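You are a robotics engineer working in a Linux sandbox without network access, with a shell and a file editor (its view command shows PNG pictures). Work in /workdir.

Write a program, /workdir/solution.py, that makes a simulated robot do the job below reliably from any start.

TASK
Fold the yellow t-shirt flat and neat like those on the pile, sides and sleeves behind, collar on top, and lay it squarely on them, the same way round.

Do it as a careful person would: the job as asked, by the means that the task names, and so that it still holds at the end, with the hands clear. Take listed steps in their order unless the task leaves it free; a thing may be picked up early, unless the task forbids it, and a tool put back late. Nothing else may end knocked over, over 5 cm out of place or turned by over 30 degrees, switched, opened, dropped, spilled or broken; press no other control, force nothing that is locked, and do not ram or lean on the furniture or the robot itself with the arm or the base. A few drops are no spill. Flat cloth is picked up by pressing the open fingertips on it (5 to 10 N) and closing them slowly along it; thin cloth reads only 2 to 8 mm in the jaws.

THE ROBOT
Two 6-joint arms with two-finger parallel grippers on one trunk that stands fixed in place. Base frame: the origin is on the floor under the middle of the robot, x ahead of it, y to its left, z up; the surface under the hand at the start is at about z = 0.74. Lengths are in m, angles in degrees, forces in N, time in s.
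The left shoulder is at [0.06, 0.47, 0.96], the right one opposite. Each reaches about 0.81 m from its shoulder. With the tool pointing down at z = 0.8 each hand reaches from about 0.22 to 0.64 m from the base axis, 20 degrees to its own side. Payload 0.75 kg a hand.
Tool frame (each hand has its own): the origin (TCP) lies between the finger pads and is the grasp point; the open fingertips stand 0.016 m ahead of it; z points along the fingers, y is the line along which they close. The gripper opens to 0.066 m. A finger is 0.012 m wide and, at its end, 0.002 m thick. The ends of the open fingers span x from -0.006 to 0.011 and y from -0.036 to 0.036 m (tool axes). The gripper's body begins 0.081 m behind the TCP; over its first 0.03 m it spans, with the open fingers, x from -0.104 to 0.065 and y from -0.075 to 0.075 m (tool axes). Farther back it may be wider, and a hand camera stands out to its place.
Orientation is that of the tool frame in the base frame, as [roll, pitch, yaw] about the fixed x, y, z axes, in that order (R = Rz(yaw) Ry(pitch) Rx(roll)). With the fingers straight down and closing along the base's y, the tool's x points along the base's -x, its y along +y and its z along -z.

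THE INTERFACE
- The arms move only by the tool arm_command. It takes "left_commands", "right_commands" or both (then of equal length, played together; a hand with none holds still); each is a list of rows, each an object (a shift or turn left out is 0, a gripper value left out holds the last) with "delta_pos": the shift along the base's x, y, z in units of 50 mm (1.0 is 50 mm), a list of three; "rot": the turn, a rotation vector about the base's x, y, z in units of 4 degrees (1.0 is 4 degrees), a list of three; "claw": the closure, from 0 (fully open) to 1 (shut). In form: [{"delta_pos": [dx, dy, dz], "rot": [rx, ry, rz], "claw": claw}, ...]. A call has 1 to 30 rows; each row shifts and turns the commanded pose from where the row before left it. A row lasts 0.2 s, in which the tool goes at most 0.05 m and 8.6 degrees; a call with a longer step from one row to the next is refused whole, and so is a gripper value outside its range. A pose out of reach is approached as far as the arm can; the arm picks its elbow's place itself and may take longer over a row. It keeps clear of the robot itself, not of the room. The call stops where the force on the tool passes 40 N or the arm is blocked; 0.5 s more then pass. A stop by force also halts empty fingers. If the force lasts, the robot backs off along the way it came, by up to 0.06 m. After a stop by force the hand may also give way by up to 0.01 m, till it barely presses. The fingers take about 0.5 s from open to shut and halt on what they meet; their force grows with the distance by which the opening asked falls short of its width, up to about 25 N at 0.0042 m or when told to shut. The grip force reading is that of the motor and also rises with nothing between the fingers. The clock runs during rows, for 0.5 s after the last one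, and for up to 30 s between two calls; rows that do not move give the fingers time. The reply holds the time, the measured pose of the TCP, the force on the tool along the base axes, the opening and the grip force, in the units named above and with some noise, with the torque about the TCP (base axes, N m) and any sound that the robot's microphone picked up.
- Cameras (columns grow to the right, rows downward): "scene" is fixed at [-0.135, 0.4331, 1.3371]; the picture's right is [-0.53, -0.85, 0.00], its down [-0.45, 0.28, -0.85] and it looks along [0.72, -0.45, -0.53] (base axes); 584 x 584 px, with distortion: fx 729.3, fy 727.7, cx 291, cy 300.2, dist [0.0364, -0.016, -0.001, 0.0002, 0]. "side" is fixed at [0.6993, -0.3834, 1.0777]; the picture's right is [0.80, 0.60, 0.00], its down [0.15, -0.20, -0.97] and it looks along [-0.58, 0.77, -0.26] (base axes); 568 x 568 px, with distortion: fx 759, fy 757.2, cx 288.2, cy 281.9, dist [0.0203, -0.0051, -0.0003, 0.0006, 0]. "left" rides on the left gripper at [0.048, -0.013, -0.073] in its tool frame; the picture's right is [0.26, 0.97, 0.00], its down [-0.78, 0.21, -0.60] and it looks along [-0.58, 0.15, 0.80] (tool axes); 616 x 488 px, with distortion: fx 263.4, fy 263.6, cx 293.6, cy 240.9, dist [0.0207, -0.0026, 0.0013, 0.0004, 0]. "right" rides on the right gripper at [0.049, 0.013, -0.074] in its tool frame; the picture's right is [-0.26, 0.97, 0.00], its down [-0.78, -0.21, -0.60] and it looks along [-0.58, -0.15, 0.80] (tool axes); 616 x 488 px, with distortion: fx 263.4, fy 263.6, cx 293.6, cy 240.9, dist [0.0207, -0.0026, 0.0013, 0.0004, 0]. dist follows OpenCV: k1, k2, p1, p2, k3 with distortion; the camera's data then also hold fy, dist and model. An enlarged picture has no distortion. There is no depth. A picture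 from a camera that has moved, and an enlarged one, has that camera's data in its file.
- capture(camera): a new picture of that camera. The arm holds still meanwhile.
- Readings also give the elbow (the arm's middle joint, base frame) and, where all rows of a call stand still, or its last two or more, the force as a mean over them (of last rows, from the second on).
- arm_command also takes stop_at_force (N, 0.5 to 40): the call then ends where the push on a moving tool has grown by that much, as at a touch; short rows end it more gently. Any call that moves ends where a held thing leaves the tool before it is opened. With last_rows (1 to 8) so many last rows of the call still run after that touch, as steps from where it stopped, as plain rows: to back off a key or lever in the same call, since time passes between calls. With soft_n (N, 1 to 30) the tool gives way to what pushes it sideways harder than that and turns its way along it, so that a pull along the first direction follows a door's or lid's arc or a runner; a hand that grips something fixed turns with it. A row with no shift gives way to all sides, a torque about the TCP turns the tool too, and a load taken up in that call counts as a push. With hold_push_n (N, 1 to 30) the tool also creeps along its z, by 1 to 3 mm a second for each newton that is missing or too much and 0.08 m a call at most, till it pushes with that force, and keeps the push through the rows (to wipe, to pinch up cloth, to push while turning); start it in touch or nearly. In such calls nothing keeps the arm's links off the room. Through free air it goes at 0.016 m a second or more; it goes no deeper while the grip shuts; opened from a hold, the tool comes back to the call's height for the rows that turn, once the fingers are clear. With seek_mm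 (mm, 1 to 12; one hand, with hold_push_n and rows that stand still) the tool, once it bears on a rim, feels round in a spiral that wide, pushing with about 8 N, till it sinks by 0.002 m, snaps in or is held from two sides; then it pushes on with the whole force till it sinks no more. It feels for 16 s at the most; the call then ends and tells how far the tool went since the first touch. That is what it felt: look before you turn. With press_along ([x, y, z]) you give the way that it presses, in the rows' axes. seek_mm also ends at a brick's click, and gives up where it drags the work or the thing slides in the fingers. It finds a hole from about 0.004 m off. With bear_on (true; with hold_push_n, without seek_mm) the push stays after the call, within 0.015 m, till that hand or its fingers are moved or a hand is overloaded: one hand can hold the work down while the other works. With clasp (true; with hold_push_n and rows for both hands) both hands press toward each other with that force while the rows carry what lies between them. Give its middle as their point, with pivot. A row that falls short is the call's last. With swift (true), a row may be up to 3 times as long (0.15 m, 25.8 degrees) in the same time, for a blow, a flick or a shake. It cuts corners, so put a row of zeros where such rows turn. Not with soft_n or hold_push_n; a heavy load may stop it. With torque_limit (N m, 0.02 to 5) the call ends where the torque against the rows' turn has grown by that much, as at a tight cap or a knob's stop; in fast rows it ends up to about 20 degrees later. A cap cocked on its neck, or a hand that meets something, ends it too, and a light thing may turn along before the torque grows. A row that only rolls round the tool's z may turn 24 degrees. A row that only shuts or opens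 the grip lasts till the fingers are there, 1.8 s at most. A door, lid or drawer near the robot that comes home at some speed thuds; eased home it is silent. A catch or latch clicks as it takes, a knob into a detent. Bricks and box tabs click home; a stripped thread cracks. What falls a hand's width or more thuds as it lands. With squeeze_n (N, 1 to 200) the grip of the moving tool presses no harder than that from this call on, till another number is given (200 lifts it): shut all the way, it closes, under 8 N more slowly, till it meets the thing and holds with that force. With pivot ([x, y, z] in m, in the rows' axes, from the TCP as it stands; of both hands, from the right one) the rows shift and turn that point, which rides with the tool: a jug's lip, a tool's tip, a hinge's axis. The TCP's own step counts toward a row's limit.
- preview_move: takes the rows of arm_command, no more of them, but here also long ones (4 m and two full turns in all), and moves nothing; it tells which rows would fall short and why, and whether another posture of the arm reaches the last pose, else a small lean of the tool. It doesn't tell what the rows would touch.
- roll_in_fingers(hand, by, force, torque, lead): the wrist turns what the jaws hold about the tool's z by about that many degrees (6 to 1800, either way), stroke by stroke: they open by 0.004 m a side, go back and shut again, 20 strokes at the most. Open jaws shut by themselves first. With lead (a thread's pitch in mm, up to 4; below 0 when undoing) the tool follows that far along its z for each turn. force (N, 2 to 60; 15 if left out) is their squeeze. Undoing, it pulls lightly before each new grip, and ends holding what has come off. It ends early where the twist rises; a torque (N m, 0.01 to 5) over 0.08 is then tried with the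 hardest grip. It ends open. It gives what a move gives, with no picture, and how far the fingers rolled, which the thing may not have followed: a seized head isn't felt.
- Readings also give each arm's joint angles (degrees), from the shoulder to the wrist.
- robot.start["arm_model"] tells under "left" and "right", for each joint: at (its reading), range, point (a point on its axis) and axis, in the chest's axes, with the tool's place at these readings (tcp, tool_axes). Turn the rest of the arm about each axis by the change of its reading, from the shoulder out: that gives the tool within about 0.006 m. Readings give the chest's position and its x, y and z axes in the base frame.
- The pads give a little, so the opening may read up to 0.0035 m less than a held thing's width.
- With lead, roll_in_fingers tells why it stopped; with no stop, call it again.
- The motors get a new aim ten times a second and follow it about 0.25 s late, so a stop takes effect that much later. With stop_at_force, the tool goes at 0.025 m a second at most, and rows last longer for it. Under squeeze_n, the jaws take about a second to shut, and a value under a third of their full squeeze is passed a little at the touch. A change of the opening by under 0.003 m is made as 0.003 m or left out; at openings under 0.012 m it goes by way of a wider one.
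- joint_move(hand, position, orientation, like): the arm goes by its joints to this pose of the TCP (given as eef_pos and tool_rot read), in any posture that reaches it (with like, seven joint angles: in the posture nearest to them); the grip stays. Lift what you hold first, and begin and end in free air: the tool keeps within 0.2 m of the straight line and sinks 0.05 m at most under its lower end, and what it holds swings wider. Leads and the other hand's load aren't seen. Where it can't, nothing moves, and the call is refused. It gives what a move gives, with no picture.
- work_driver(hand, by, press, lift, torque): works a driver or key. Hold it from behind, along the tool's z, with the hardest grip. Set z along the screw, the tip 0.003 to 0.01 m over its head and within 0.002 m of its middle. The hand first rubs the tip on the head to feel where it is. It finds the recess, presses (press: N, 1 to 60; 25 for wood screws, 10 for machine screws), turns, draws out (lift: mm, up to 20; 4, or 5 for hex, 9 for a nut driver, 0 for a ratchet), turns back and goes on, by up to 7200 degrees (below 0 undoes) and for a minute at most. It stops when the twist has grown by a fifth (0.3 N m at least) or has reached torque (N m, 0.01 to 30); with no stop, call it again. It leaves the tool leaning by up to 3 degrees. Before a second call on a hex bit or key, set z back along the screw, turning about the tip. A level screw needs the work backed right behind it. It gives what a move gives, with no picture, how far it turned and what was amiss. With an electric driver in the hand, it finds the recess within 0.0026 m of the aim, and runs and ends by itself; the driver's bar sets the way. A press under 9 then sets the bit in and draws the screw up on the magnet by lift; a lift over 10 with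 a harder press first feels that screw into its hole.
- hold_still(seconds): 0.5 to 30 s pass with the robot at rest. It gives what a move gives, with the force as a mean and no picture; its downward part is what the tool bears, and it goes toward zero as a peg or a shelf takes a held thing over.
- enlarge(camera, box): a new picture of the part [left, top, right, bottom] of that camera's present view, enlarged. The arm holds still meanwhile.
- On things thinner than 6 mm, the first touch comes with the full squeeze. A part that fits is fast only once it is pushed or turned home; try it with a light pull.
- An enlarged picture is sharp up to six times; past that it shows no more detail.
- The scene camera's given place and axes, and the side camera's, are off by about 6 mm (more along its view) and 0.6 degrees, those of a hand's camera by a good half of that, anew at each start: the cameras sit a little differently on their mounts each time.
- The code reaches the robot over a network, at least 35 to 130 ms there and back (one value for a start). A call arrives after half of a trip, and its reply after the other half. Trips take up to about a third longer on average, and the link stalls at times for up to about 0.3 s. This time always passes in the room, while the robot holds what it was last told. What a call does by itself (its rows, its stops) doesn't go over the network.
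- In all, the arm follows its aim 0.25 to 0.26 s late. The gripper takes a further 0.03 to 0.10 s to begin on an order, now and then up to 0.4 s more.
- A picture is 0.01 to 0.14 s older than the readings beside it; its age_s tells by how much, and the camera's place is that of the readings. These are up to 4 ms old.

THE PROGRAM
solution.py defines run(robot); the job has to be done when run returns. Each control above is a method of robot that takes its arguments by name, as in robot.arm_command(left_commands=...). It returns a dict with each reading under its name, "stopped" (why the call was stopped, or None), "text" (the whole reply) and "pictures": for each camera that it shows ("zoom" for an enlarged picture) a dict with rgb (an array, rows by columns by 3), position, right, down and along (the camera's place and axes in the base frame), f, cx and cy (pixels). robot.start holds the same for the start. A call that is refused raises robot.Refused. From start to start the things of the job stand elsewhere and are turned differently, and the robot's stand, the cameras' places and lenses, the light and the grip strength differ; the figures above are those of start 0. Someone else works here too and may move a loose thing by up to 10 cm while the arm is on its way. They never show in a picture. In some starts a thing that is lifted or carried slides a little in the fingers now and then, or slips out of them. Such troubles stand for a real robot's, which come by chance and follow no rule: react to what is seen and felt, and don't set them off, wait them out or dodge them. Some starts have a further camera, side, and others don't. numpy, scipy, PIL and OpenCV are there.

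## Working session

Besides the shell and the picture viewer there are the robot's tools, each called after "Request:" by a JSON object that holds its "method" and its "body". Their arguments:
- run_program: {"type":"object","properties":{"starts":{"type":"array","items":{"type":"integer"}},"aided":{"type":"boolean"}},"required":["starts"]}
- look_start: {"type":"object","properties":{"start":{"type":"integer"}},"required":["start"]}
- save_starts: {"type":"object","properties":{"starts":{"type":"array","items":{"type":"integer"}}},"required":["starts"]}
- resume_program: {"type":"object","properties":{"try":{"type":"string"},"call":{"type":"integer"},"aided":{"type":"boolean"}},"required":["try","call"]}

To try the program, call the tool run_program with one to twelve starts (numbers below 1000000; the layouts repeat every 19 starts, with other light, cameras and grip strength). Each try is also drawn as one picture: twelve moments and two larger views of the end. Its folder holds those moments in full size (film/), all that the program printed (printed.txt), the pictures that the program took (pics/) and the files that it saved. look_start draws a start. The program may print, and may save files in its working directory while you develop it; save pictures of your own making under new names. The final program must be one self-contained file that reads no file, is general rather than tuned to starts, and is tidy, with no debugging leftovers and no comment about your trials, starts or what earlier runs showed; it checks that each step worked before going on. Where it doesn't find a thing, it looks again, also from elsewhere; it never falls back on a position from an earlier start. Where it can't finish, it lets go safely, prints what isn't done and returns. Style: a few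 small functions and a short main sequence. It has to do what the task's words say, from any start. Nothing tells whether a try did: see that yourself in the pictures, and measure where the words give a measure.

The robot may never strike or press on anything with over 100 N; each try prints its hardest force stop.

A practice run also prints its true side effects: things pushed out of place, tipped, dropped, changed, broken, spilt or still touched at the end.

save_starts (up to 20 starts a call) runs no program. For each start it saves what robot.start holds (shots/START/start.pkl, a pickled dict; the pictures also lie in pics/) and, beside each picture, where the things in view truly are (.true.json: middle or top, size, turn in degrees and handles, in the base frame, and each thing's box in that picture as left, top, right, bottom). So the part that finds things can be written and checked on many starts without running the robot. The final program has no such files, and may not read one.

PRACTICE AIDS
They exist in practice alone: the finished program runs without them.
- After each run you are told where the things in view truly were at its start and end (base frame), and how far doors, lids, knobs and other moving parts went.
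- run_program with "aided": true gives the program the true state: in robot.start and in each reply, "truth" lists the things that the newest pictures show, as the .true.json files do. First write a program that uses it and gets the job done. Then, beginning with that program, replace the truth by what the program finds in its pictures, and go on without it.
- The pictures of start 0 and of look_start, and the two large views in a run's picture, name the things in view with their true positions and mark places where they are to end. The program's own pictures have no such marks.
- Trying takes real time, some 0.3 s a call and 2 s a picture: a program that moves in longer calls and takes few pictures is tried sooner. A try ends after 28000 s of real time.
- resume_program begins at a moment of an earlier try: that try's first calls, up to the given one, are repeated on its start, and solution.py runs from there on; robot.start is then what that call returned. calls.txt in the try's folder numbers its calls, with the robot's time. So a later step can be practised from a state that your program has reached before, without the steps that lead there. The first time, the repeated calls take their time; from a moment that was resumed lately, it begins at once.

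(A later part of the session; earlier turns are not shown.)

```bash
cd /workdir; wc -l src/*.py solution.py; cat src/b_steps.py
```

```text
   350 src/a_base.py
   346 src/a_o1.py
   334 src/a_s1.py
   298 src/b_o1.py
   309 src/b_o2.py
   287 src/b_old.py
   326 src/b_s1.py
   366 src/b_steps.py
    11 src/res.py
     3 src/v1.py
   106 src/x1.py
    33 src/x2.py
    33 src/x3.py
    53 src/y1.py
    79 src/z_dev.py
   798 solution.py
  3732 total


def fit_box(patch, heading):
    """The frame (at its middle), length and width of the rectangle round a patch, square to its sides."""
    points = patch.edge[::2]

    def misfit(x):
        return (np.abs(Frame(x, x[2]).local(points)) - x[3:] / 2).max(1)

    def bounds(heading):
        low, high = np.percentile(Frame((0, 0), heading).local(patch.edge), [0.5, 99.5], axis=0)
        return np.r_[Frame((0, 0), heading).at(*(low + high) / 2)[:2], heading, high - low]

    x = min((bounds(heading + turn) for turn in range(-45, 45, 2)), key=lambda x: x[3] * x[4])
    x = bounds(least_squares(misfit, x, x_scale=[0.01, 0.01, 2, 0.01, 0.01], loss="cauchy", f_scale=0.003).x[2])
    box = Frame(x, x[2])
    box.length, box.width = x[3:]
    return box


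# ---------------------------------------------------------------- looking

SHIRT_LANES = {"left": 0.2, "right": -0.1}
REST = {"left": pose((0.36, 0.3, 1.05), -20), "right": pose((0.36, -0.4, 1.05), 20)}


def look(arms, key):
    arms.move(key, key, opening=OPEN)
    return [View(arms, h) for h in key]


def scan(arms, lanes):
    """Pictures from three stops along a lane (its y) for each hand named."""
    stops = [(0.33, -12), (0.40, -3), (0.47, 6)]
    if np.mean([arms.pose[h][0] for h in lanes]) > 0.4:
        stops.reverse()
    return [view for x, lean in stops
            for view in look(arms, {h: pose((x, y, 1.095), -20 * SIDE[h], (lean, 0)) for h, y in lanes.items()})]


def find(arms, colour, height, lanes=SHIRT_LANES):
    """The patch of a colour and the views of it; looks from other lanes where it isn't seen whole."""
    views = []
    for shift in (0, -0.08, 0.08):
        views += scan(arms, {h: y + shift for h, y in lanes.items()})
        patch = Patch(arms, views, colour, height)
        if patch.whole:
            return patch, views
    raise Interrupted("the %s t-shirt isn't in full view" % colour)


def find_open_shirt(arms):
    """Measure the shirt as it lies open, and with it the hands' own errors."""
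    patch, views = find(arms, "yellow", HEIGHTS["open"])
    views += look(arms, {h: pose((0.42, 0.07 + 0.23 * SIDE[h], 1.07), -80 * SIDE[h], (2, -10 * SIDE[h])) for h in HANDS})
    shirt, known = fit_shirt(patch, range(-60, 61, 30)), arms.error
    calibrate(arms, shirt, views)
    patch = Patch(arms, views, "yellow", HEIGHTS["open"])
    shirt = fit_shirt(patch, [shirt.heading])
    note("open", shirt=shirt, misfit=shirt.misfit, patch=patch)
    if shirt.misfit > 0.012:
        arms.error = known
        raise Interrupted("the yellow t-shirt doesn't lie open and flat")
    return shirt, patch


def find_halved_shirt(arms):
    patch, _ = find(arms, "yellow", HEIGHTS["halved"])
    shirt = fit_shirt(patch, range(-100, 21, 15), halved=True)
    note("half", shirt=shirt, fold=shirt.end, misfit=shirt.misfit, area=patch.area, patch=patch)
    if shirt.misfit > 0.04 or abs(shirt.end - MIDDLE) > 0.04:
        raise Interrupted("the yellow t-shirt doesn't lie flat and folded in half")
    return shirt, patch


class Pile:
    """The pile's place, kept up to date from pictures of the shirt on its top."""

    def __init__(self, arms):
        self.arms, self.colour, self.offset, self.home = arms, "red", (0, 0, 0), None
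        self.frame = self.top = self.patch = None

    def measure(self):
        lane, heading = (min(self.frame.origin[1], -0.1), self.frame.heading) if self.frame else (REST["right"][1], 0)
        self.patch, _ = find(self.arms, self.colour, HEIGHTS[self.colour], {"right": lane})
        self.top = fit_box(self.patch, heading)
        self.frame = self.top.shifted(*self.offset)
        note("pile" if self.colour == "red" else "result", shirt=self.top, length=self.top.length, width=self.top.width, patch=self.patch)

    def covered(self):
        """Go by the yellow shirt from now on; returns how far its corners lie off the pile's edges."""
        frame, self.colour = self.frame, "folded"
        self.measure()
        self.frame, self.offset = frame, (*self.top.local(frame.origin), frame.heading - self.top.heading)
        corners = [self.top.at(u * self.top.length, v * self.top.width) for u in (-0.5, 0.5) for v in (-0.5, 0.5)]
        note("offset", at=frame.local(self.top.origin), turn=self.top.heading - frame.heading, corners=np.abs(frame.local(corners)) - [PILE_LENGTH / 2, PILE_WIDTH / 2])
        return np.abs(np.abs(frame.local(corners)) - [PILE_LENGTH / 2, PILE_WIDTH / 2]).max()


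# ---------------------------------------------------------------- handling

def approach(arms, key, patch, opening):
    """Bring the fingertips just over their places, if the patch still lies where it was seen."""
    if patch.moved(arms, look(arms, raised(key, 0.08))):
        raise Interrupted("the %s t-shirt has been moved" % patch.colour)
    arms.follow(raised(key, 0.012), axes=(0, 0, 0.5), step=0.025, opening=opening)
    arms.trim(key)


def pinch(arms, key, patch, opening):
    """Press the open fingertips on the cloth and shut them; a hand that gets too little tries again."""
    approach(arms, key, patch, opening)
    empty = list(key)
    for force in (V["force"], 9, 10):
        arms.touch(empty, force)
        arms.press(empty, force, {"claw": 1})
        note("pinch", widths=[arms.width(h) for h in key], miss=[arms.place(h) - key[h][:3] for h in key])
        empty = [h for h in key if arms.width(h) < 0.0026]
        if not empty:
            return
        arms.move(*[raised({h: key[h] for h in empty}, by) for by in (0.002, 0.002, 0.025, 0.012)], opening=opening + 0.005)
    raise Interrupted("the fingers missed the cloth")


def let_go(arms, hands, opening, away):
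    """Open a little, then draw the fingers out up and away."""
    start = {h: arms.pose[h] for h in hands}
    arms.move({h: p + np.r_[0.2 * away, 0, 0, 0, 0] for h, p in start.items()}, step=0.0015, opening=opening)
    arms.move(*[{h: p + np.r_[away, up, 0, 0, 0] for h, p in start.items()} for up in (0.04, 0.1)], step=0.025)


def withdraw(arms):
    """Put down what is held, and bring both hands up and to rest."""
    holding = [h for h in HANDS if 0.0012 < arms.width(h) < 0.015]
    if holding:
        arms.move({h: raised(arms.pose, min(TABLE + 0.07 - arms.pose[h][2], 0))[h] for h in holding}, step=0.03)
        let_go(arms, holding, 0.03, np.zeros(2))
    arms.move({h: raised(arms.pose, max(TABLE + 0.2 - arms.pose[h][2], 0))[h] for h in HANDS}, REST, opening=OPEN)


def drag(arms, patch, start, goal, handles):
    """Turn and shift the cloth from one frame to another under both hands, which keep it taut."""
    shift, turn = goal.origin - start.origin, goal.heading - start.heading

    def key(part, heights):
        frame, taut = Frame(start.origin + part * shift, start.heading + part * turn), 1 + 0.013 * min(1, 4 * part)
        return {h: pose(frame.at(*taut * np.array(handles[h]), heights[h]), frame.heading + 20) for h in HANDS}

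    approach(arms, key(0, dict.fromkeys(HANDS, patch.height)), patch, 0.03)
    arms.touch(HANDS, 3)
    parts = np.linspace(0, 1, int(max(abs(turn) / 4, np.linalg.norm(shift) / 0.02)) + 2)[1:]
    arms.move(*[key(part, {h: arms.pose[h][2] - TABLE for h in HANDS}) for part in parts], hold_push_n=3, press_along=DOWN)
    arms.level(HANDS)
    arms.rise(HANDS, 0.1)


# ---------------------------------------------------------------- sliding the pile

PUSH_LEAN = 14


def push_spot(ahead, far, turn):
    """Where a push has to bear, as u + iv, for the pile to go so far ahead and to turn (radians)."""
    half = np.where(np.real(ahead) != 0, PILE_LENGTH, PILE_WIDTH) / 2
    return -ahead * (half + 0.009j * turn / (far + 1e-9))


def rate_pushes(pile, goal, within, aheads, fars, turns):
    """The cost of each of many runs of pushes, and whether the right hand reaches its first one."""
    place, heading = complex(*pile.frame.origin), np.radians(pile.frame.heading)
    rightmost, cost, by_right = min(place.imag, goal.origin[1], -0.52) - 0.02, 0, []

    def wrists(lean):
        back = WRIST * np.sin(np.radians(lean))
        return np.array([at + (spot - (back + gap) * ahead) * np.exp(1j * angle)
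                         for at, angle, gap in ((*start, 0.04), (place, heading, 0))])

    for ahead, far, turn in zip(aheads, fars, turns):
        spot, start = push_spot(ahead, far, turn), (place, heading)
        place, heading = place + far * ahead * np.exp(1j * (heading + turn / 2)), heading + turn
        left, right = (abs(wrists(lean) - complex(*SHOULDER[h][:2])).max(0) < WRIST_REACH - 0.015 * bool(by_right)
                       for h, lean in zip(HANDS, (36, -10 if pile.colour == "red" else 10)))
        free = ((wrists(25).real.min(0) > 0.18 + 0.07 * abs(ahead.imag)) & (place.real > 0.31)
                & (rightmost < place.imag) & (place.imag < -0.08) & (abs(heading) < 0.8))
        cost = cost + (far > 0) * (3 + 3 * far + abs(turn) + abs(ahead.real) + 1e6 * ~(free & (left | right)))
        by_right.append(right)
    misses = [place.real - goal.origin[0], place.imag - goal.origin[1], np.degrees(heading) - goal.heading]
    return cost + sum(2 * (miss / most) ** 2 + 6 * (miss / most) ** 4 for miss, most in zip(misses, within)), by_right[0]


def plan_push(pile, goal, within):
    """The first of up to three pushes along arcs that bring the pile to a goal, bred from random ones."""
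    rng, shape = np.random.default_rng(0), (3, 40000)
    aheads, bends = rng.choice([1j, -1j, 1, -1], shape, p=[0.4, 0.4, 0.1, 0.1]), rng.uniform(-1, 1, shape)
    fars = rng.uniform(0.02, 0.35, shape) * (rng.random(shape) < [[1], [0.8], [0.4]])
    best = np.arange(shape[1])
    for spread in (0, 0.25, 0.15, 0.08, 0.04):
        aheads, fars = aheads[:, best], np.clip(fars[:, best] * np.exp(spread * rng.normal(size=shape)), 0.02 * (fars[:, best] > 0), 0.35)
        bends = np.clip(bends[:, best] + spread * rng.normal(size=shape), -1, 1)
        turns = bends * fars * np.where(aheads.real == 0, 1, 0.5) * [[5], [4.2], [4.2]]
        cost, by_right = rate_pushes(pile, goal, within, aheads, fars, turns)
        best = np.tile(np.argsort(cost)[:1000], 40)
    i = best[0]
    note("plan", cost=cost[i], arcs=[[a.real, a.imag, f, np.degrees(t)] for a, f, t in zip(aheads[:, i], fars[:, i], turns[:, i]) if f])
    if cost[i] > 1e6:
        raise Failed("no hand reaches the pile to slide it")
    return "right" if by_right[i] else "left", aheads[0, i], fars[0, i], turns[0, i]


def push(arms, pile, hand, ahead, far, turn):
    """Push the pile along an arc by the foot of one edge, with the open fingers just clear of the table."""
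    spot, count = push_spot(ahead, far, turn), int(far / 0.015) + 1
    step = far * ahead / count / np.sinc(turn / 2 / np.pi) * np.exp(0.5j * turn / count)
    frames = [pile.frame]
    for _ in range(count):
        frames.append(frames[-1].shifted(step.real, step.imag, np.degrees(turn) / count))

    def key(frame, gap, height):
        at, yaw = spot - gap * ahead, frame.heading + 90 * ahead.imag
        way = np.array([ahead.real, ahead.imag]) @ frame.axes
        return {hand: in_reach(hand, pose(frame.at(at.real, at.imag, height), yaw, lean * way), way)}

    lean = PUSH_LEAN
    if hand == "left":
        lean = max(lean, np.linalg.norm(key(frames[-1], 0, 0)[hand][4:]))
        arms.move({"right": REST["right"]})
    note("push", hand=SIDE[hand], ahead=[ahead.real, ahead.imag], far=far, aside=0, turn=np.degrees(turn), goal=frames[-1])
    approach(arms, key(frames[0], 0.04, 0.002), pile.patch, OPEN)
    arms.touch([hand], 6)
    glide = np.clip(arms.place(hand)[2] - TABLE + 0.006, 0.005, 0.014)
    note("z0", z=arms.place(hand)[2] - TABLE)
    arms.move(key(frames[0], 0.04, glide + 0.025), key(frames[0], 0.035, glide + 0.01))
    arms.follow(key(frames[0], 0.016, glide), axes=(0.5, 0.5, 0.5))
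    pile.home = pile.home or pile.frame
    for i in range(0, count + 1, 3):    # fingers that sink while they push jam the pile, so they only sink off it
        height, high = arms.pose[hand][2] - TABLE, arms.place(hand)[2] - TABLE - glide
        note("z", z=high + glide, lag=height - high - glide, f=np.round(arms.now[hand + "_wrist_force"]))
        if high > 0.006 and i > 0:
            arms.move(key(frames[i - 1], 0.02, height), key(frames[i - 1], 0.02, height - high))
            height -= high
        heights = np.linspace(height, height + max(-0.8 * high, 0.0005), 4)[1:]
        pile.frame = frames[min(i + 2, count)]
        arms.follow(*[key(frame, 0, z) for frame, z in zip(frames[i:i + 3], heights)], axes=(0.5, 0.5, 0))
    note("pushed", miss=arms.place(hand) - key(frames[-1], 0, 0)[hand][:3], lean=np.linalg.norm(arms.pose[hand][4:]))
    arms.follow(key(frames[-1], 0.035, glide + 0.01), key(frames[-1], 0.04, 0.12), axes=(0, 0, 1))
    if hand == "left":
        arms.move({"left": REST["left"]})


def slide_pile(arms, pile, goal, within):
    """Push and measure the pile till it lies near a goal."""
    for tries in range(7):
        if pile.frame.near(goal, np.multiply(within, 1 + 0.1 * max(tries - 3, 0))):
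            return
        push(arms, pile, *plan_push(pile, goal, within))
        pile.measure()
    if not pile.frame.near(goal, np.multiply(within, 1.4)):
        raise Failed("the pile won't slide to its place")


# ---------------------------------------------------------------- the steps

MIDDLE, FOLD = 0.214, 0.092         # the u of the fold across and the v of the side folds
HALVED = Frame((0.33, 0.1), 0)      # the middle of the fold across, once it is made
TURNED = Frame((0.45, 0.16), -85)   # the middle of the halved shirt, when its right fold line is picked up


def fold_in_half(arms):
    """Lift the shirt across its middle and lay it down toward the robot, with the hem behind."""
    shirt, patch = find_open_shirt(arms)

    def key(frame, u, height, tip=0, half=0.152):
        return {h: in_reach(h, pose(frame.at(u, SIDE[h] * half, height), frame.heading - 90 * SIDE[h],
                                    np.array([tip, -8 * SIDE[h]]) @ frame.axes), frame.axes[0]) for h in HANDS}

    pinch(arms, key(shirt, MIDDLE, HEIGHTS["open"], half=0.15), patch, 0.045)
    arms.move(key(shirt, MIDDLE + 0.03, 0.13), key(HALVED, 0.24, 0.27), step=0.04)
    note("hang1", widths=[arms.width(h) for h in HANDS], z=[arms.place(h)[2] for h in HANDS])
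    arms.move(*[key(HALVED, u, height, 10) for u, height in ((0.22, 0.205), (0.13, 0.155), (0.03, 0.05), (0, 0.012))], step=0.03)
    let_go(arms, HANDS, 0.025, -0.012 * HALVED.axes[0])


def turn_shirt(arms):
    """Slide the halved shirt round till both hands reach its right fold line and the pile has room."""
    for _ in range(3):
        shirt, patch = find_halved_shirt(arms)
        if shirt.shifted(0.33, 0).near(TURNED, (0.03, 0.025, 12)):
            return
        drag(arms, patch, shirt.shifted(0.33, 0), TURNED, {"left": (-0.06, 0.11), "right": (0.04, -0.11)})
    raise Failed("the yellow t-shirt won't slide round")


def fetch_pile(arms, pile):
    """Slide the pile to where both hands reach over it."""
    arms.move(REST)
    pile.measure()
    slide_pile(arms, pile, Frame((np.clip(pile.frame.origin[0] - 0.04, 0.39, 0.42), -0.12), -18), (0.03, 0.018, 13))


def fold_onto_pile(arms, pile):
    """Lift the shirt by its right fold line, lay its left side on the pile and bring the rest back over it."""
    shirt, patch = find_halved_shirt(arms)
    ends = {"left": shirt.end + 0.02, "right": min(0.39, 2 * shirt.end - 0.03)}
    top = pile.frame.shifted(0.009, 0.002, -1.5).shifted(-(shirt.end + LENGTH) / 2, 0)
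    between = Frame((shirt.at(0.3, 0) + top.at(0.3, 0)) / 2, (shirt.heading + top.heading) / 2).shifted(-0.3, 0)

    def key(frame, v, height, tip=0, skew=0, taut=0.002, way=None):
        return {h: in_reach(h, pose(frame.at(u - SIDE[h] * taut, v + skew * (h == "left"), height), frame.heading,
                                    np.array([4 + 10 * SIDE[h], tip]) @ frame.axes), way) for h, u in ends.items()}

    def over(*path):
        return [key(top, v, PILE_HEIGHT + height, tip, skew) for v, height, tip, skew in path]

    pinch(arms, key(shirt, -FOLD, HEIGHTS["halved"], taut=0, way=shirt.axes[0]), patch, 0.05)
    arms.move(key(shirt, 0.03 - FOLD, 0.15), key(shirt, -0.04, 0.25), key(between, 0, 0.385), *over((-0.06, 0.35, 0, 0.015)), step=0.04)
    note("hang2", widths=[arms.width(h) for h in HANDS], miss=[arms.place(h) - arms.pose[h][:3] for h in HANDS], lean=[np.linalg.norm(arms.pose[h][4:]) for h in HANDS])
    arms.move(*over((-0.055, 0.33, 0, 0.015), (0.035, 0.245, 0, 0.015), (0.11, 0.178, 0, 0.015)), step=0.03)
    arms.move(*over((0.06, 0.135, 10, 0), (-0.045, 0.055, 15, 0)), step=0.03)
    arms.follow(*over((-0.075, 0.02, 15, 0)), axes=(0.7, 0.7, 0.7), step=0.02)
    note("on pile", widths=[arms.width(h) for h in HANDS], lean=[arms.pose[h][4:] @ top.axes.T for h in HANDS])
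    let_go(arms, HANDS, 0.03, -0.015 * top.axes[1])
    arms.move({"left": REST["left"]})


def flatten(arms, pile):
    """Pat the folded end flat and check that the shirt lies squarely on the pile."""
    pile.covered()
    keys = [{"right": pose(pile.top.at(0.016 - pile.top.length / 2, v, PILE_HEIGHT + 0.004 + up), pile.top.heading)}
            for v in (0.048, 0.02, -0.015, -0.048) for up in (0.05, 0.01, 0, 0, 0.04, 0.07)]
    arms.move(*keys)
    if pile.covered() > 0.025:
        raise Failed("the yellow t-shirt doesn't lie squarely on the pile")


def return_pile(arms, pile):
    if pile.home:
        pile.measure()
        slide_pile(arms, pile, pile.home, (0.025, 0.025, 15))
    withdraw(arms)


def attempt(arms, step, *things):
    """Do a step, starting it afresh where it is interrupted; tells whether it got done."""
    for _ in range(4):
        try:
            step(arms, *things)
            return True
        except (Failed, Interrupted, arms.robot.Refused) as error:
            why = error
            note("again: %s" % error)
        with contextlib.suppress(Interrupted, arms.robot.Refused):
            arms.settle(HANDS)
            withdraw(arms)
        if isinstance(why, Failed):
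            break
    print("Not done: %s, as %s." % (step.__name__.replace("_", " "), why))
    return False


def run(robot):
    arms = Arms(robot)
    pile = Pile(arms)
    if attempt(arms, fold_in_half) and attempt(arms, turn_shirt):
        if attempt(arms, fetch_pile, pile) and attempt(arms, fold_onto_pile, pile):
            attempt(arms, flatten, pile)
        attempt(arms, return_pile, pile)
```

```bash
cd /workdir; cat src/a_base.py; cat src/z_dev.py; cat src/v1.py; cat src/mk.sh; cat dev/mkres.py
```

```text
"""Fold the yellow t-shirt like those on the pile and lay it on them.

Both hands lift the shirt across its middle and lay it down with the hem behind. They then lift it along
its right fold line and lay it on the pile in a zigzag, which puts both sides and sleeves behind. The left
hand doesn't reach the pile, so the pile is slid toward the middle for this and slid back afterwards.
Lengths are in m and angles in degrees. On the shirt, u runs from the hem to the collar, v to the left.
"""
import contextlib

import cv2
import numpy as np
from scipy.optimize import least_squares
from scipy.spatial.transform import Rotation as Rot

HANDS = ("left", "right")
SIDE = {"left": 1, "right": -1}
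SHOULDER = {"left": np.array([0.06, 0.47, 0.96]), "right": np.array([0.06, -0.47, 0.96])}
TABLE = 0.74
TIP = 0.016                 # fingertips ahead of the TCP
OPEN = 0.066
WRIST, WRIST_REACH = 0.216, 0.58
DOWN = [0, 0, -1]

HALF_OUTLINE = np.array([(0, 0.166), (0.261, 0.166), (0.246, 0.203), (0.341, 0.262), (0.398, 0.168),
                         (0.439, 0.064), (0.450, 0.056), (0.439, 0.033), (0.435, 0)])
OUTLINE = np.vstack([HALF_OUTLINE, HALF_OUTLINE[-2::-1] * [1, -1]])
LENGTH = 0.45
PILE_LENGTH, PILE_WIDTH, PILE_HEIGHT = 0.229, 0.189, 0.042
HEIGHTS = {"open": 0.003, "halved": 0.005, "red": 0.036, "folded": 0.056}   # of each outline over the table

CELL, MAP_CORNER, MAP_SHAPE = 0.002, np.array([0.1, -0.8]), (400, 750)
FINGERS = [[(-1.3, 0.18), (-0.36, -0.22), (-0.2, -0.12), (-0.37, 1), (-1.3, 1)],
           [(0.25, -0.4), (1.3, -0.43), (1.3, 1), (0.78, 1), (0.25, -0.19)]]   # in the right camera's view


class Failed(Exception):
    """The job can't be finished."""


class Interrupted(Exception):
    """A move ended early, or the shirt no longer lies where it was measured."""


def unit(heading):
    return np.array([np.cos(np.radians(heading)), np.sin(np.radians(heading))])


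def heading_of(vector):
    return np.degrees(np.arctan2(vector[1], vector[0]))


class Frame:
    """A place and a heading on the table."""

    def __init__(self, origin, heading):
        self.origin, self.heading = np.array(origin[:2], float), heading
        self.axes = np.array([unit(heading), unit(heading + 90)])

    def at(self, u, v, height=0.0):
        return np.r_[self.origin + np.array([u, v]) @ self.axes, TABLE + height]

    def local(self, points):
        return (np.asarray(points)[..., :2] - self.origin) @ self.axes.T

    def shifted(self, u, v, turn=0):
        return Frame(self.at(u, v), self.heading + turn)

    def near(self, other, within):
        """Whether x, y and heading all differ by less than is given."""
        return all(np.abs(np.r_[self.origin - other.origin, self.heading - other.heading]) < within)


# ---------------------------------------------------------------- moving

def pose(point, yaw, lean=(0, 0)):
    """Fingertips at a point, pointing down, turned by yaw and leaning by so many degrees toward x and y."""
    return np.r_[point, yaw, lean].astype(float)


def rotation(p):
    return Rot.from_rotvec([p[5], -p[4], 0], degrees=True) * Rot.from_euler("yz", [180, p[3]], degrees=True)


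def in_reach(hand, p, way=None):
    """The pose, leaning away from the shoulder (along a way, if given) as far as the arm needs."""
    out = p[:2] - SHOULDER[hand][:2]
    way = out / np.linalg.norm(out) if way is None else way * np.sign(way @ out)
    p = p.copy()
    for _ in range(70):
        if np.linalg.norm(p[:3] - WRIST * rotation(p).apply([0, 0, 1]) - SHOULDER[hand]) <= WRIST_REACH:
            break
        p[4:] += way
    return p


def raised(key, by):
    return {h: p + [0, 0, by, 0, 0, 0] for h, p in key.items()}


class Arms:
    """Moves the hands through true poses, allowing for what their readings are off by."""

    def __init__(self, robot):
        self.robot, self.now = robot, robot.start
        self.model = robot.start["arm_model"]
        self.error = {h: np.zeros(10) for h in HANDS}   # four joint angles, TCP shift, camera shift
        self.aim, self.pose = {}, {}
        self.settle(HANDS)

    def axes(self, hand):
        """Present axes of the joints that turn the arm, bend it, roll the forearm and roll the tool."""
        turn, axes, model = Rot.identity(), [], self.model[hand]
        for axis, at, angle in zip(model["axis"], model["at"], self.now[hand + "_joint angles"]):
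            axes.append(turn.apply(axis))
            turn = Rot.from_rotvec(axes[-1] * (angle - at), degrees=True) * turn
        return np.array(axes)[[0, 1, 4, 6]]

    def place(self, hand):
        """Where the fingertips are."""
        turn = Rot.from_euler("xyz", self.now[hand + "_tool_rot"], degrees=True)
        turn = Rot.from_rotvec(self.error[hand][:4] @ self.axes(hand)) * turn
        return self.now[hand + "_eef_pos"] + self.error[hand][4:7] + turn.apply([0, 0, TIP])

    def width(self, hand):
        return self.now[hand + "_grip_width"]

    def settle(self, hands):
        """Go on from where the hands are read to be."""
        for h in hands:
            turn = Rot.from_euler("xyz", self.now[h + "_tool_rot"], degrees=True)
            z = turn.apply([0, 0, 1])
            p = pose(self.place(h), 0, unit(heading_of(z)) * np.degrees(np.arccos(min(-z[2], 1))))
            yaw = (rotation(p).inv() * turn).as_rotvec(degrees=True)[2]
            last = self.pose[h][3] if h in self.pose else 0
            p[3] = last + (180 - yaw - last) % 360 - 180
            self.aim[h], self.pose[h] = (np.array(self.now[h + "_eef_pos"]), turn), p

    def send(self, rows, **options):
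        self.now = self.robot.arm_command(**{h + "_commands": r for h, r in rows.items()}, **options)
        if self.now["stopped"]:
            self.settle(rows)
            raise Interrupted(self.now["stopped"])
        return self.now["text"]

    def row(self, hand, p, opening):
        place = p[:3] - rotation(p).apply([0, 0, TIP]) - self.error[hand][4:7]
        turn = Rot.from_rotvec(-self.error[hand][:4] @ self.axes(hand)) * rotation(p)
        (last_place, last_turn), self.aim[hand], self.pose[hand] = self.aim[hand], (place, turn), p
        shift, spin = place - last_place, (turn * last_turn.inv()).as_rotvec(degrees=True)
        return {"delta_pos": (shift / 0.05).tolist(), "rot": (spin / 4).tolist(),
                **({} if opening is None else {"claw": 1 - opening / OPEN})}

    def move(self, *keys, step=0.045, opening=None, **options):
        """Go through keys, each a pose for every hand that moves."""
        rows = {h: [] for h in keys[0]}
        for key in keys:
            ends = {h: (self.pose[h], in_reach(h, p)) for h, p in key.items()}
            count = max(int(max(np.linalg.norm((b - a)[:3]) / step, np.linalg.norm((b - a)[3:]) / 7)) + 1
                        for a, b in ends.values())
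            for h, (a, b) in ends.items():
                rows[h] += [self.row(h, a + (b - a) * (i + 1) / count, opening) for i in range(count)]
        rows = split_long(rows)
        replies = [self.send({h: r[i:i + 30] for h, r in rows.items()}, **options) for i in range(0, len(rows[h]), 30)]
        if "out of reach" in "".join(replies):
            self.settle(rows)

    def follow(self, *keys, axes=(1, 1, 1), **options):
        """Go through keys, making up for how far the soft joints now are off their aim."""
        lag = {h: np.r_[np.clip(self.pose[h][:3] - self.place(h), -0.015, 0.015) * axes, 0, 0, 0] for h in keys[0]}
        self.move(*[{h: p + lag[h] for h, p in key.items()} for key in keys], **options)

    def trim(self, key, axes=(1, 1, 0), within=0.002):
        """Make up for what the soft joints leave between the hands and their poses."""
        for _ in range(2):
            miss = {h: (p[:3] - self.place(h)) * axes for h, p in key.items()}
            if max(np.linalg.norm(m) for m in miss.values()) < within:
                break
            self.move({h: self.pose[h] + np.r_[m, 0, 0, 0] for h, m in miss.items()})

    def press(self, hands, force, row=None, count=1):
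        self.send({h: [row or {}] * count for h in hands}, hold_push_n=force, press_along=DOWN)
        self.level(hands)

    def level(self, hands):
        """Go on from the height that pressing has led to."""
        for h in hands:
            self.aim[h][0][2] = self.now[h + "_eef_pos"][2]
            self.pose[h][2] = self.place(h)[2]

    def touch(self, hands, force):
        """Creep down till the fingers bear on what is under them."""
        for count in (4, 2, 2, 2, 2):
            before = {h: self.place(h)[2] for h in hands}
            self.press(hands, force, count=count)
            if all(before[h] - self.place(h)[2] < 0.0015 and self.now[h + "_wrist_force"][2] > force for h in hands):
                break

    def rise(self, hands, by, **options):
        self.move(raised({h: self.pose[h] for h in hands}, by), **options)


def split_long(rows):
    """The same rows, each halved where one hand's is longer than a row may be."""
    out = {h: [] for h in rows}
    for both in zip(*rows.values()):
        parts = 1 + int(max(max(np.linalg.norm(r["delta_pos"]), np.linalg.norm(r["rot"]) / 2.1) for r in both))
        for h, r in zip(rows, both):
            out[h] += [{**r, **{k: [x / parts for x in r[k]] for k in ("delta_pos", "rot")}}] * parts
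    return out


# ---------------------------------------------------------------- seeing

class View:
    """A hand camera's picture, sorted by colour, with the readings that go with it."""

    def __init__(self, arms, hand):
        self.hand, self.axes, self.tcp = hand, arms.axes(hand), np.array(arms.now[hand + "_eef_pos"])
        picture = arms.robot.capture(camera=hand)["pictures"][hand]
        self.position = np.array(picture["position"])
        self.frame = np.array([picture[k] for k in ("right", "down", "along")])
        self.lens = np.array([[picture["f"], 0, picture["cx"]], [0, picture.get("fy", picture["f"]), picture["cy"]], [0, 0, 1]])
        self.dist = np.array(picture.get("dist", np.zeros(5)), float)
        r, g, b = cv2.split(np.log(cv2.GaussianBlur(picture["rgb"].astype(np.float32), (0, 0), 0.8) + 6))
        fingers = np.zeros(r.shape, np.uint8)
        for finger in FINGERS:
            corners = np.array(finger) * [-SIDE[hand], 1] * picture["f"] + self.lens[:2, 2]
            cv2.fillPoly(fingers, [corners.astype(np.int32)], 1)
        yellow = (g - b > 0.45) & (g - b - 1.4 * (r - g) > 0.25)
        red = (r - g > 0.5) & (r - 2 * g + b > 0.35)
        teal = g - r > 0.35
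        wood = (g - b > 0.14) & (r - g > 0.12) & (r > np.log(45)) & ~yellow & ~red
        table = wood | teal
        signs = {"yellow": (yellow, table, red), "red": (red, table, False), "folded": (yellow, table | red, False)}
        self.seen = {k: np.select([own, (fingers == 1) | unsure, other], [1, 0, -1], -0.05).astype(np.float32)
                     for k, (own, other, unsure) in signs.items()}

    def camera(self, error):
        """The camera's true place and axes."""
        turn = Rot.from_rotvec(error[:4] @ self.axes)
        place = self.tcp + error[4:7] + turn.apply(self.position - self.tcp + error[7:] @ self.frame)
        return place, turn.apply(self.frame)

    def edge_rays(self):
        """Rays, in the camera's axes, to where yellow cloth borders on the table."""
        mask = cv2.morphologyEx((self.seen["yellow"] == 1).astype(np.uint8), cv2.MORPH_OPEN, np.ones((3, 3), np.uint8))
        found = cv2.findContours(mask, cv2.RETR_EXTERNAL, cv2.CHAIN_APPROX_NONE)[0]
        pixels = [np.zeros((0, 2))]
        for line in (c[:, 0].astype(float) for c in found if cv2.contourArea(c) > 200):
            out = (np.roll(line, -3, 0) - np.roll(line, 3, 0))[:, ::-1] * [-1, 1]
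            out /= np.linalg.norm(out, axis=1, keepdims=True) + 1e-9
            col, row = np.round(line + 5 * out).astype(int).T + 6
            pixels.append((line + 0.5 * out)[np.pad(self.seen["yellow"] == -1, 6)[row, col]])
        pixels = np.vstack(pixels)[::6]
        if not len(pixels):
            return np.zeros((0, 3))
        return np.c_[cv2.undistortPoints(pixels[:, None], self.lens, self.dist)[:, 0], np.ones(len(pixels))]

    def votes(self, error, colour, height):
        """A map of the plane at this height: above 0 where it shows the colour, below where it doesn't."""
        place, frame = self.camera(error)
        x, y = (np.indices(MAP_SHAPE, np.float32).T * CELL + (MAP_CORNER - place[:2]).astype(np.float32)).T
        drop = TABLE + height - place[2]
        right, down, along = (a[0] * x + a[1] * y + a[2] * drop for a in frame)
        a, b = right / np.maximum(along, 1e-3), down / np.maximum(along, 1e-3)
        r2 = np.minimum(a * a + b * b, 4)
        bulge = 1 + self.dist[0] * r2 + self.dist[1] * r2 * r2
        col, row = (np.clip(c * bulge * self.lens[i, i] + self.lens[i, 2], -9, 9999).astype(np.float32)
                    for i, c in enumerate((a, b)))
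        return cv2.remap(self.seen[colour], col, row, cv2.INTER_LINEAR) * (drop ** 2 / (drop ** 2 + x * x + y * y)) ** 4


class Patch:
    """The largest patch of a colour in some views, as seen from above."""

    def __init__(self, arms, views, colour, height):
        self.colour, self.height = colour, height
        votes = sum(v.votes(arms.error[v.hand], colour, height) for v in views)
        mask = cv2.morphologyEx((votes > 0).astype(np.uint8), cv2.MORPH_OPEN, np.ones((3, 3), np.uint8))
        found = cv2.findContours(mask, cv2.RETR_EXTERNAL, cv2.CHAIN_APPROX_NONE)[0]
        line = max(found, key=cv2.contourArea, default=np.zeros((1, 1, 2), np.int32))
        filled = cv2.drawContours(np.zeros_like(mask), [line], -1, 1, cv2.FILLED)
        self.area = filled.sum() * CELL ** 2
        self.centre = np.argwhere(filled).mean(0) * CELL + MAP_CORNER
        self.mask, self.clear = mask & filled, (votes < 0).astype(np.uint8) & (1 - filled)
        sure = cv2.dilate(self.clear, np.ones((7, 7), np.uint8))[line[:, 0, 1], line[:, 0, 0]] > 0
        self.edge = line[sure, 0, ::-1] * CELL + MAP_CORNER
        self.whole = self.area > 0.015 and sure.mean() > 0.85

    def moved(self, arms, views):
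        """Whether newer views show the patch's edge elsewhere."""
        votes = sum(v.votes(arms.error[v.hand], self.colour, self.height) for v in views)
        margin = np.ones((13, 13), np.uint8)
        wrong = (votes > 0.1) & (cv2.erode(self.clear, margin) == 1) | (votes < -0.1) & (cv2.erode(self.mask, margin) == 1)
        return wrong.sum() * CELL ** 2 > 0.0006


def outside(points, polygon=OUTLINE):
    """How far each point lies outside the polygon."""
    sides = np.roll(polygon, -1, 0) - polygon
    off = points[:, None] - polygon
    off = off - np.clip((off * sides).sum(2) / (sides ** 2).sum(1), 0, 1)[..., None] * sides
    nearest = np.linalg.norm(off, axis=2).argmin(1)
    off, side = off[np.arange(len(points)), nearest], sides[nearest]
    return np.linalg.norm(off, axis=1) * np.sign(side[:, 0] * off[:, 1] - side[:, 1] * off[:, 0])


def fit_shirt(patch, headings, halved=False):
    """The shirt's frame (at the hem's middle, were it open), with the u of its near end and its misfit."""
    points = patch.edge[::3]

    def misfit(x):
        uv = Frame(x, x[2]).local(points)
        return np.maximum(outside(uv), x[3] - uv[:, 0]) if halved else outside(uv)

    def fit(heading):
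        guess = Frame(patch.centre, heading)
        x = np.r_[guess.at(guess.local(points)[:, 0].max() - LENGTH, 0)[:2], heading, halved * LENGTH / 2]
        for soft in (0.01, 0.003):
            x = (found := least_squares(misfit, x, x_scale=[0.01, 0.01, 2, 0.01], loss="cauchy", f_scale=soft, max_nfev=40)).x
        return found

    x = min(map(fit, headings), key=lambda found: found.cost).x
    shirt = Frame(x, x[2])
    shirt.end, shirt.misfit = x[3], np.percentile(np.abs(misfit(x)), 80)
    return shirt


def calibrate(arms, shirt, views):
    """Find what each hand's readings are off by, from views of the shirt lying open."""
    spread = np.tile(np.r_[np.radians([1.5, 1.5, 2.5, 2.5]), [0.003] * 3, 0.003, 0.003, 0.007], 2)
    seen = [(view, view.edge_rays()) for view in views]

    def errors(x):
        return dict(zip(HANDS, (x[:20] * spread).reshape(2, 10)))

    def cost(x, soft):
        frame, off = shirt.shifted(x[20] / 100, x[21] / 100, x[22]), []
        for view, rays in seen:
            place, axes = view.camera(errors(x)[view.hand])
            rays = rays @ axes
            ahead = rays * ((TABLE + HEIGHTS["open"] - place[2]) / np.minimum(rays[:, 2:], -0.05))
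            off.append(outside(frame.local(place + ahead)) / np.linalg.norm(ahead, axis=1) / 0.012)
        off = np.concatenate(off)
        return np.r_[off / (1 + (off / soft) ** 2) ** 0.25, x[:20], x[20:] / 20]

    x = np.zeros(23)
    for soft in (3, 0.4):
        x = least_squares(cost, x, args=(soft,), max_nfev=8).x
    arms.error = errors(x)


# ================================================================ dev hooks
import time, pickle, traceback
np.set_printoptions(precision=4, suppress=True, linewidth=200)
V = {}
STARTS = {(-0.135, 0.433, 1.337): 0, (0.104, -0.346, 1.463): 1, (0.295, 0.436, 1.262): 2, (0.626, 0.333, 1.431): 3, (0.745, -0.169, 1.359): 4, (0.698, 0.015, 1.47): 5, (0.296, 0.51, 1.328): 6, (-0.202, 0.481, 1.74): 7, (0.699, -0.052, 1.463): 8, (-0.073, 0.449, 1.241): 9, (0.745, 0.256, 1.363): 10, (0.75, 0.187, 1.454): 11, (0.647, 0.498, 1.273): 12, (0.768, 0.128, 1.384): 13, (-0.015, 0.282, 1.442): 14, (0.724, 0.203, 1.372): 15, (-0.164, -0.468, 1.236): 16, (0.592, 0.421, 1.353): 17, (0.786, 0.131, 1.397): 18, (-0.153, 0.357, 1.328): 19, (0.739, 0.252, 1.375): 20, (0.647, 0.19, 1.41): 21, (0.741, -0.275, 1.35): 22, (0.729, -0.186, 1.401): 23, (0.671, -0.462, 1.378): 24, (0.709, -0.184, 1.435): 25, (0.696, 0.234, 1.448): 26, (0.739, -0.128, 1.428): 27, (0.63, 0.427, 1.291): 28, (0.698, -0.374, 1.247): 29, (0.63, -0.318, 1.339): 30, (0.32, 0.558, 1.271): 31, (0.763, 0.085, 1.392): 32, (0.61, -0.315, 1.464): 33, (0.697, 0.106, 1.44): 34, (-0.019, -0.347, 1.444): 35, (-0.086, 0.422, 1.265): 36, (0.638, 0.364, 1.422): 37, (0.087, -0.34, 1.39): 38}
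_log = open('log.txt', 'w')
_print = print
def print(*a):
    _print(*a, file=_log, flush=True)
    if str(a[0]).startswith('Not done'): _print(*a)
DEV = {'n': 0, 'calls': 0, 'short': []}
_vi, _pi, _ai, _send = View.__init__, Patch.__init__, Arms.__init__, Arms.send
class Spy:
    def __init__(s, robot): s.robot = robot; s.start = robot.start; s.Refused = robot.Refused
    def __getattr__(s, k):
        f = getattr(s.robot, k)
        def g(**kw):
            r = f(**kw); DEV['calls'] += 1; DEV['last'] = r
            if 'truth' in r and r['truth']: DEV['truth'] = r['truth']
            if k == 'arm_command':
                for l in r['text'].split('\n'):
                    if l.strip() and not l.startswith(('t:', 'left_', 'right_', 'chest', 'left joints', 'right joints', 'pictures', 'truth', 'stops so far')): print('   NOTE', l.split(' (the readings')[0][:160], '#%d' % DEV['calls'], [np.round(r[h + '_eef_pos'], 3).tolist() for h in HANDS if h + '_commands' in kw])
            return r
        return g
def _view(s, arms, hand):
    _vi(s, arms, hand); s.rgb = DEV['last']['pictures'][hand]['rgb']
def _patch(s, arms, views, colour, height):
    _pi(s, arms, views, colour, height); s.views = views
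def _arms(s, robot):
    _ai(s, Spy(robot)); DEV['arms'] = s
View.__init__, Patch.__init__, Arms.__init__ = _view, _patch, _arms
def ortho(patch, frame, half, res=0.001):
    arms = DEV['arms']; u, v = np.meshgrid(np.arange(half, -half, -res), np.arange(half, -half, -res), indexing='ij')
    X = np.dstack([frame.origin + np.dstack([u, v]) @ frame.axes, u * 0 + TABLE + patch.height])
    acc = np.zeros(u.shape + (3,)); W = np.zeros(u.shape) + 1e-12
    for w in patch.views:
        place, F = w.camera(arms.error[w.hand]); d = X - place; c = d @ F.T; a = c[..., :2] / np.maximum(c[..., 2:], 1e-3)
        r2 = np.minimum((a * a).sum(2), 4)[..., None]; px = np.clip(a * (1 + w.dist[0] * r2 + w.dist[1] * r2 * r2) * w.lens[[0, 1], [0, 1]] + w.lens[:2, 2], -9, 9999).astype(np.float32)
        ok = cv2.erode(((abs(w.seen['folded']) == 1) | (w.rgb.max(2) > 90)).astype(np.uint8), np.ones((3, 3)))
        k = cv2.remap(ok.astype(np.float32), px, None, cv2.INTER_LINEAR) ** 8 * (d[..., 2] ** 2 / (d * d).sum(2)) ** 24
        acc += k[..., None] * cv2.remap(w.rgb, px, None, cv2.INTER_CUBIC); W += k
    return (acc / W[..., None]).clip(0, 255).astype(np.uint8)[:, :, ::-1].copy()
def fmt(v):
    if isinstance(v, Frame): return '(%.3f %.3f %.1f)' % (*v.origin, v.heading)
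    if isinstance(v, dict): return fmt(list(v.values()))
    return str(np.round(np.array(v, float), 4).tolist()).replace(' ', '')
SNAP = ('hem up', 'hem over', 'parcel up', 'above pile', 'pile mid', 'on pile')
def note(tag, patch=None, **k):
    arms = DEV['arms']; DEV['n'] += 1
    print('#%d t%.0f %s:' % (DEV['calls'], arms.now['t'], tag), *['%s=%s' % (a, fmt(b)) for a, b in k.items()])
    if tag == 'open': print('   ERR', fmt(arms.error))
    if tag == 'offset' and 'truth' in DEV: print('   FULL', [t for t in DEV['truth'] if 'yellow' in t['name']])
    if patch is not None:
        small = tag in ('pile', 'parcel', 'result'); half, res = (0.16, 0.0008) if small else (0.3, 0.0015)
        f = Frame(patch.centre, k['shirt'].heading + (180 if tag == 'parcel' else 0)); im = ortho(patch, f, half, res)
        for q in ((half - f.local(patch.edge[::3])) / res).astype(int):
            if 0 <= q.min() and q.max() < len(im): im[q[0], q[1]] = (255, 255, 0)
        cv2.imwrite('map_%02d_%s.png' % (DEV['n'], tag.replace(' ', '_')), im)
    if tag in SNAP:
        for cam in ('scene', 'side'):
            if cam in arms.robot.start['pictures']: cv2.imwrite('cam_%s_%02d_%s.jpg' % (cam, DEV['n'], tag.replace(' ', '_')), arms.robot.capture(camera=cam)['pictures'][cam]['rgb'][:, :, ::-1])
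    if tag in HAND_SNAP:
        for cam in HANDS: cv2.imwrite('cam_%s_%02d_%s.jpg' % (cam, DEV['n'], tag.replace(' ', '_')), arms.robot.capture(camera=cam)['pictures'][cam]['rgb'][30:330, 150:450, ::-1])
    for t in DEV.get('truth', []):
        if 'yellow' in t['name'] and (patch is not None and patch.colour != 'red' or tag in SNAP): print('   TRUE', fmt(t['own_corners'][:2]), 'gap %.3f' % np.linalg.norm(np.subtract(*t['own_corners'][:2])), 'sl', fmt(t['own_corners'][2:]), 'neck', fmt(t['neck']), 'top', t['top_z'])
    if tag in ('pile', 'result'): print('   PILE', [(t['centre'][:2], t['yaw'] + 90) for t in DEV.get('truth', []) if 'folded' in t['name']])
HAND_SNAP = ()
_run = run
def run(robot):
    t0 = time.time()
    try: DEV['start'] = STARTS.get(tuple(round(float(x), 3) for x in robot.start['pictures']['scene']['position']))
    except Exception: DEV['start'] = None
    if 'variants' in globals(): V.update(variants(DEV['start']))
    print('V', V)
    try: (dev_run if 'dev_run' in globals() else _run)(robot)
    except Exception as e: print(traceback.format_exc()[-1500:]); _print('EXC', repr(e)[:100])
    print('wall %.0f' % (time.time() - t0))
def variants(n):
    return dict(force=8)
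SNAP=()
#!/bin/bash
cd /workdir/src; cat a_base.py b_steps.py z_dev.py $@ > ../solution.py; python -c "import ast;ast.parse(open('/workdir/solution.py').read())"
# usage: mkres.py run:start:call ...  -> src/res.py
import sys,re,pickle,os
R={}
for a in sys.argv[1:]:
    run,s,c=a.split(':'); d=f'/workdir/runs/{run}_start{s}'
    l=[l for l in open(d+'/calls.txt') if l.split()[0]==c][0].split(); t=float(l[1]); assert l[3]=='arm_command',l
    err=eval(re.findall(r'ERR (\S+)',open(d+'/log.txt').read())[-1])
    side=any('side' in f for f in os.listdir(d)+os.listdir(d+'/pics')); R[t]=(int(s),err,side)
M=pickle.load(open('/workdir/shots/1/start.pkl','rb'))['arm_model']; M={h:{k:M[h][k] for k in ('at','axis')} for h in ('left','right')}
open('/workdir/src/res.py','w').write('RES=%r\nMODEL=%r\n'%(R,M)+'''
def resumed(robot):
    t=min(RES,key=lambda t:abs(t-robot.start['t'])); s,err,side=RES[t]; print('resumed',s,t,robot.start['t'],list(robot.start['pictures']))
    robot.start.setdefault('arm_model',MODEL); robot.start['pictures'].setdefault('scene',None)
    if side: robot.start['pictures'].setdefault('side',None)
    arms=Arms(robot); arms.error=dict(zip(HANDS,np.array(err))); print('   ERR',fmt(arms.error))
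    for h in HANDS: arms.settle(h)
    V.update(variants(s)); print('V',V)
    return arms
''')
print({t:(v[0],v[2]) for t,v in R.items()})
```

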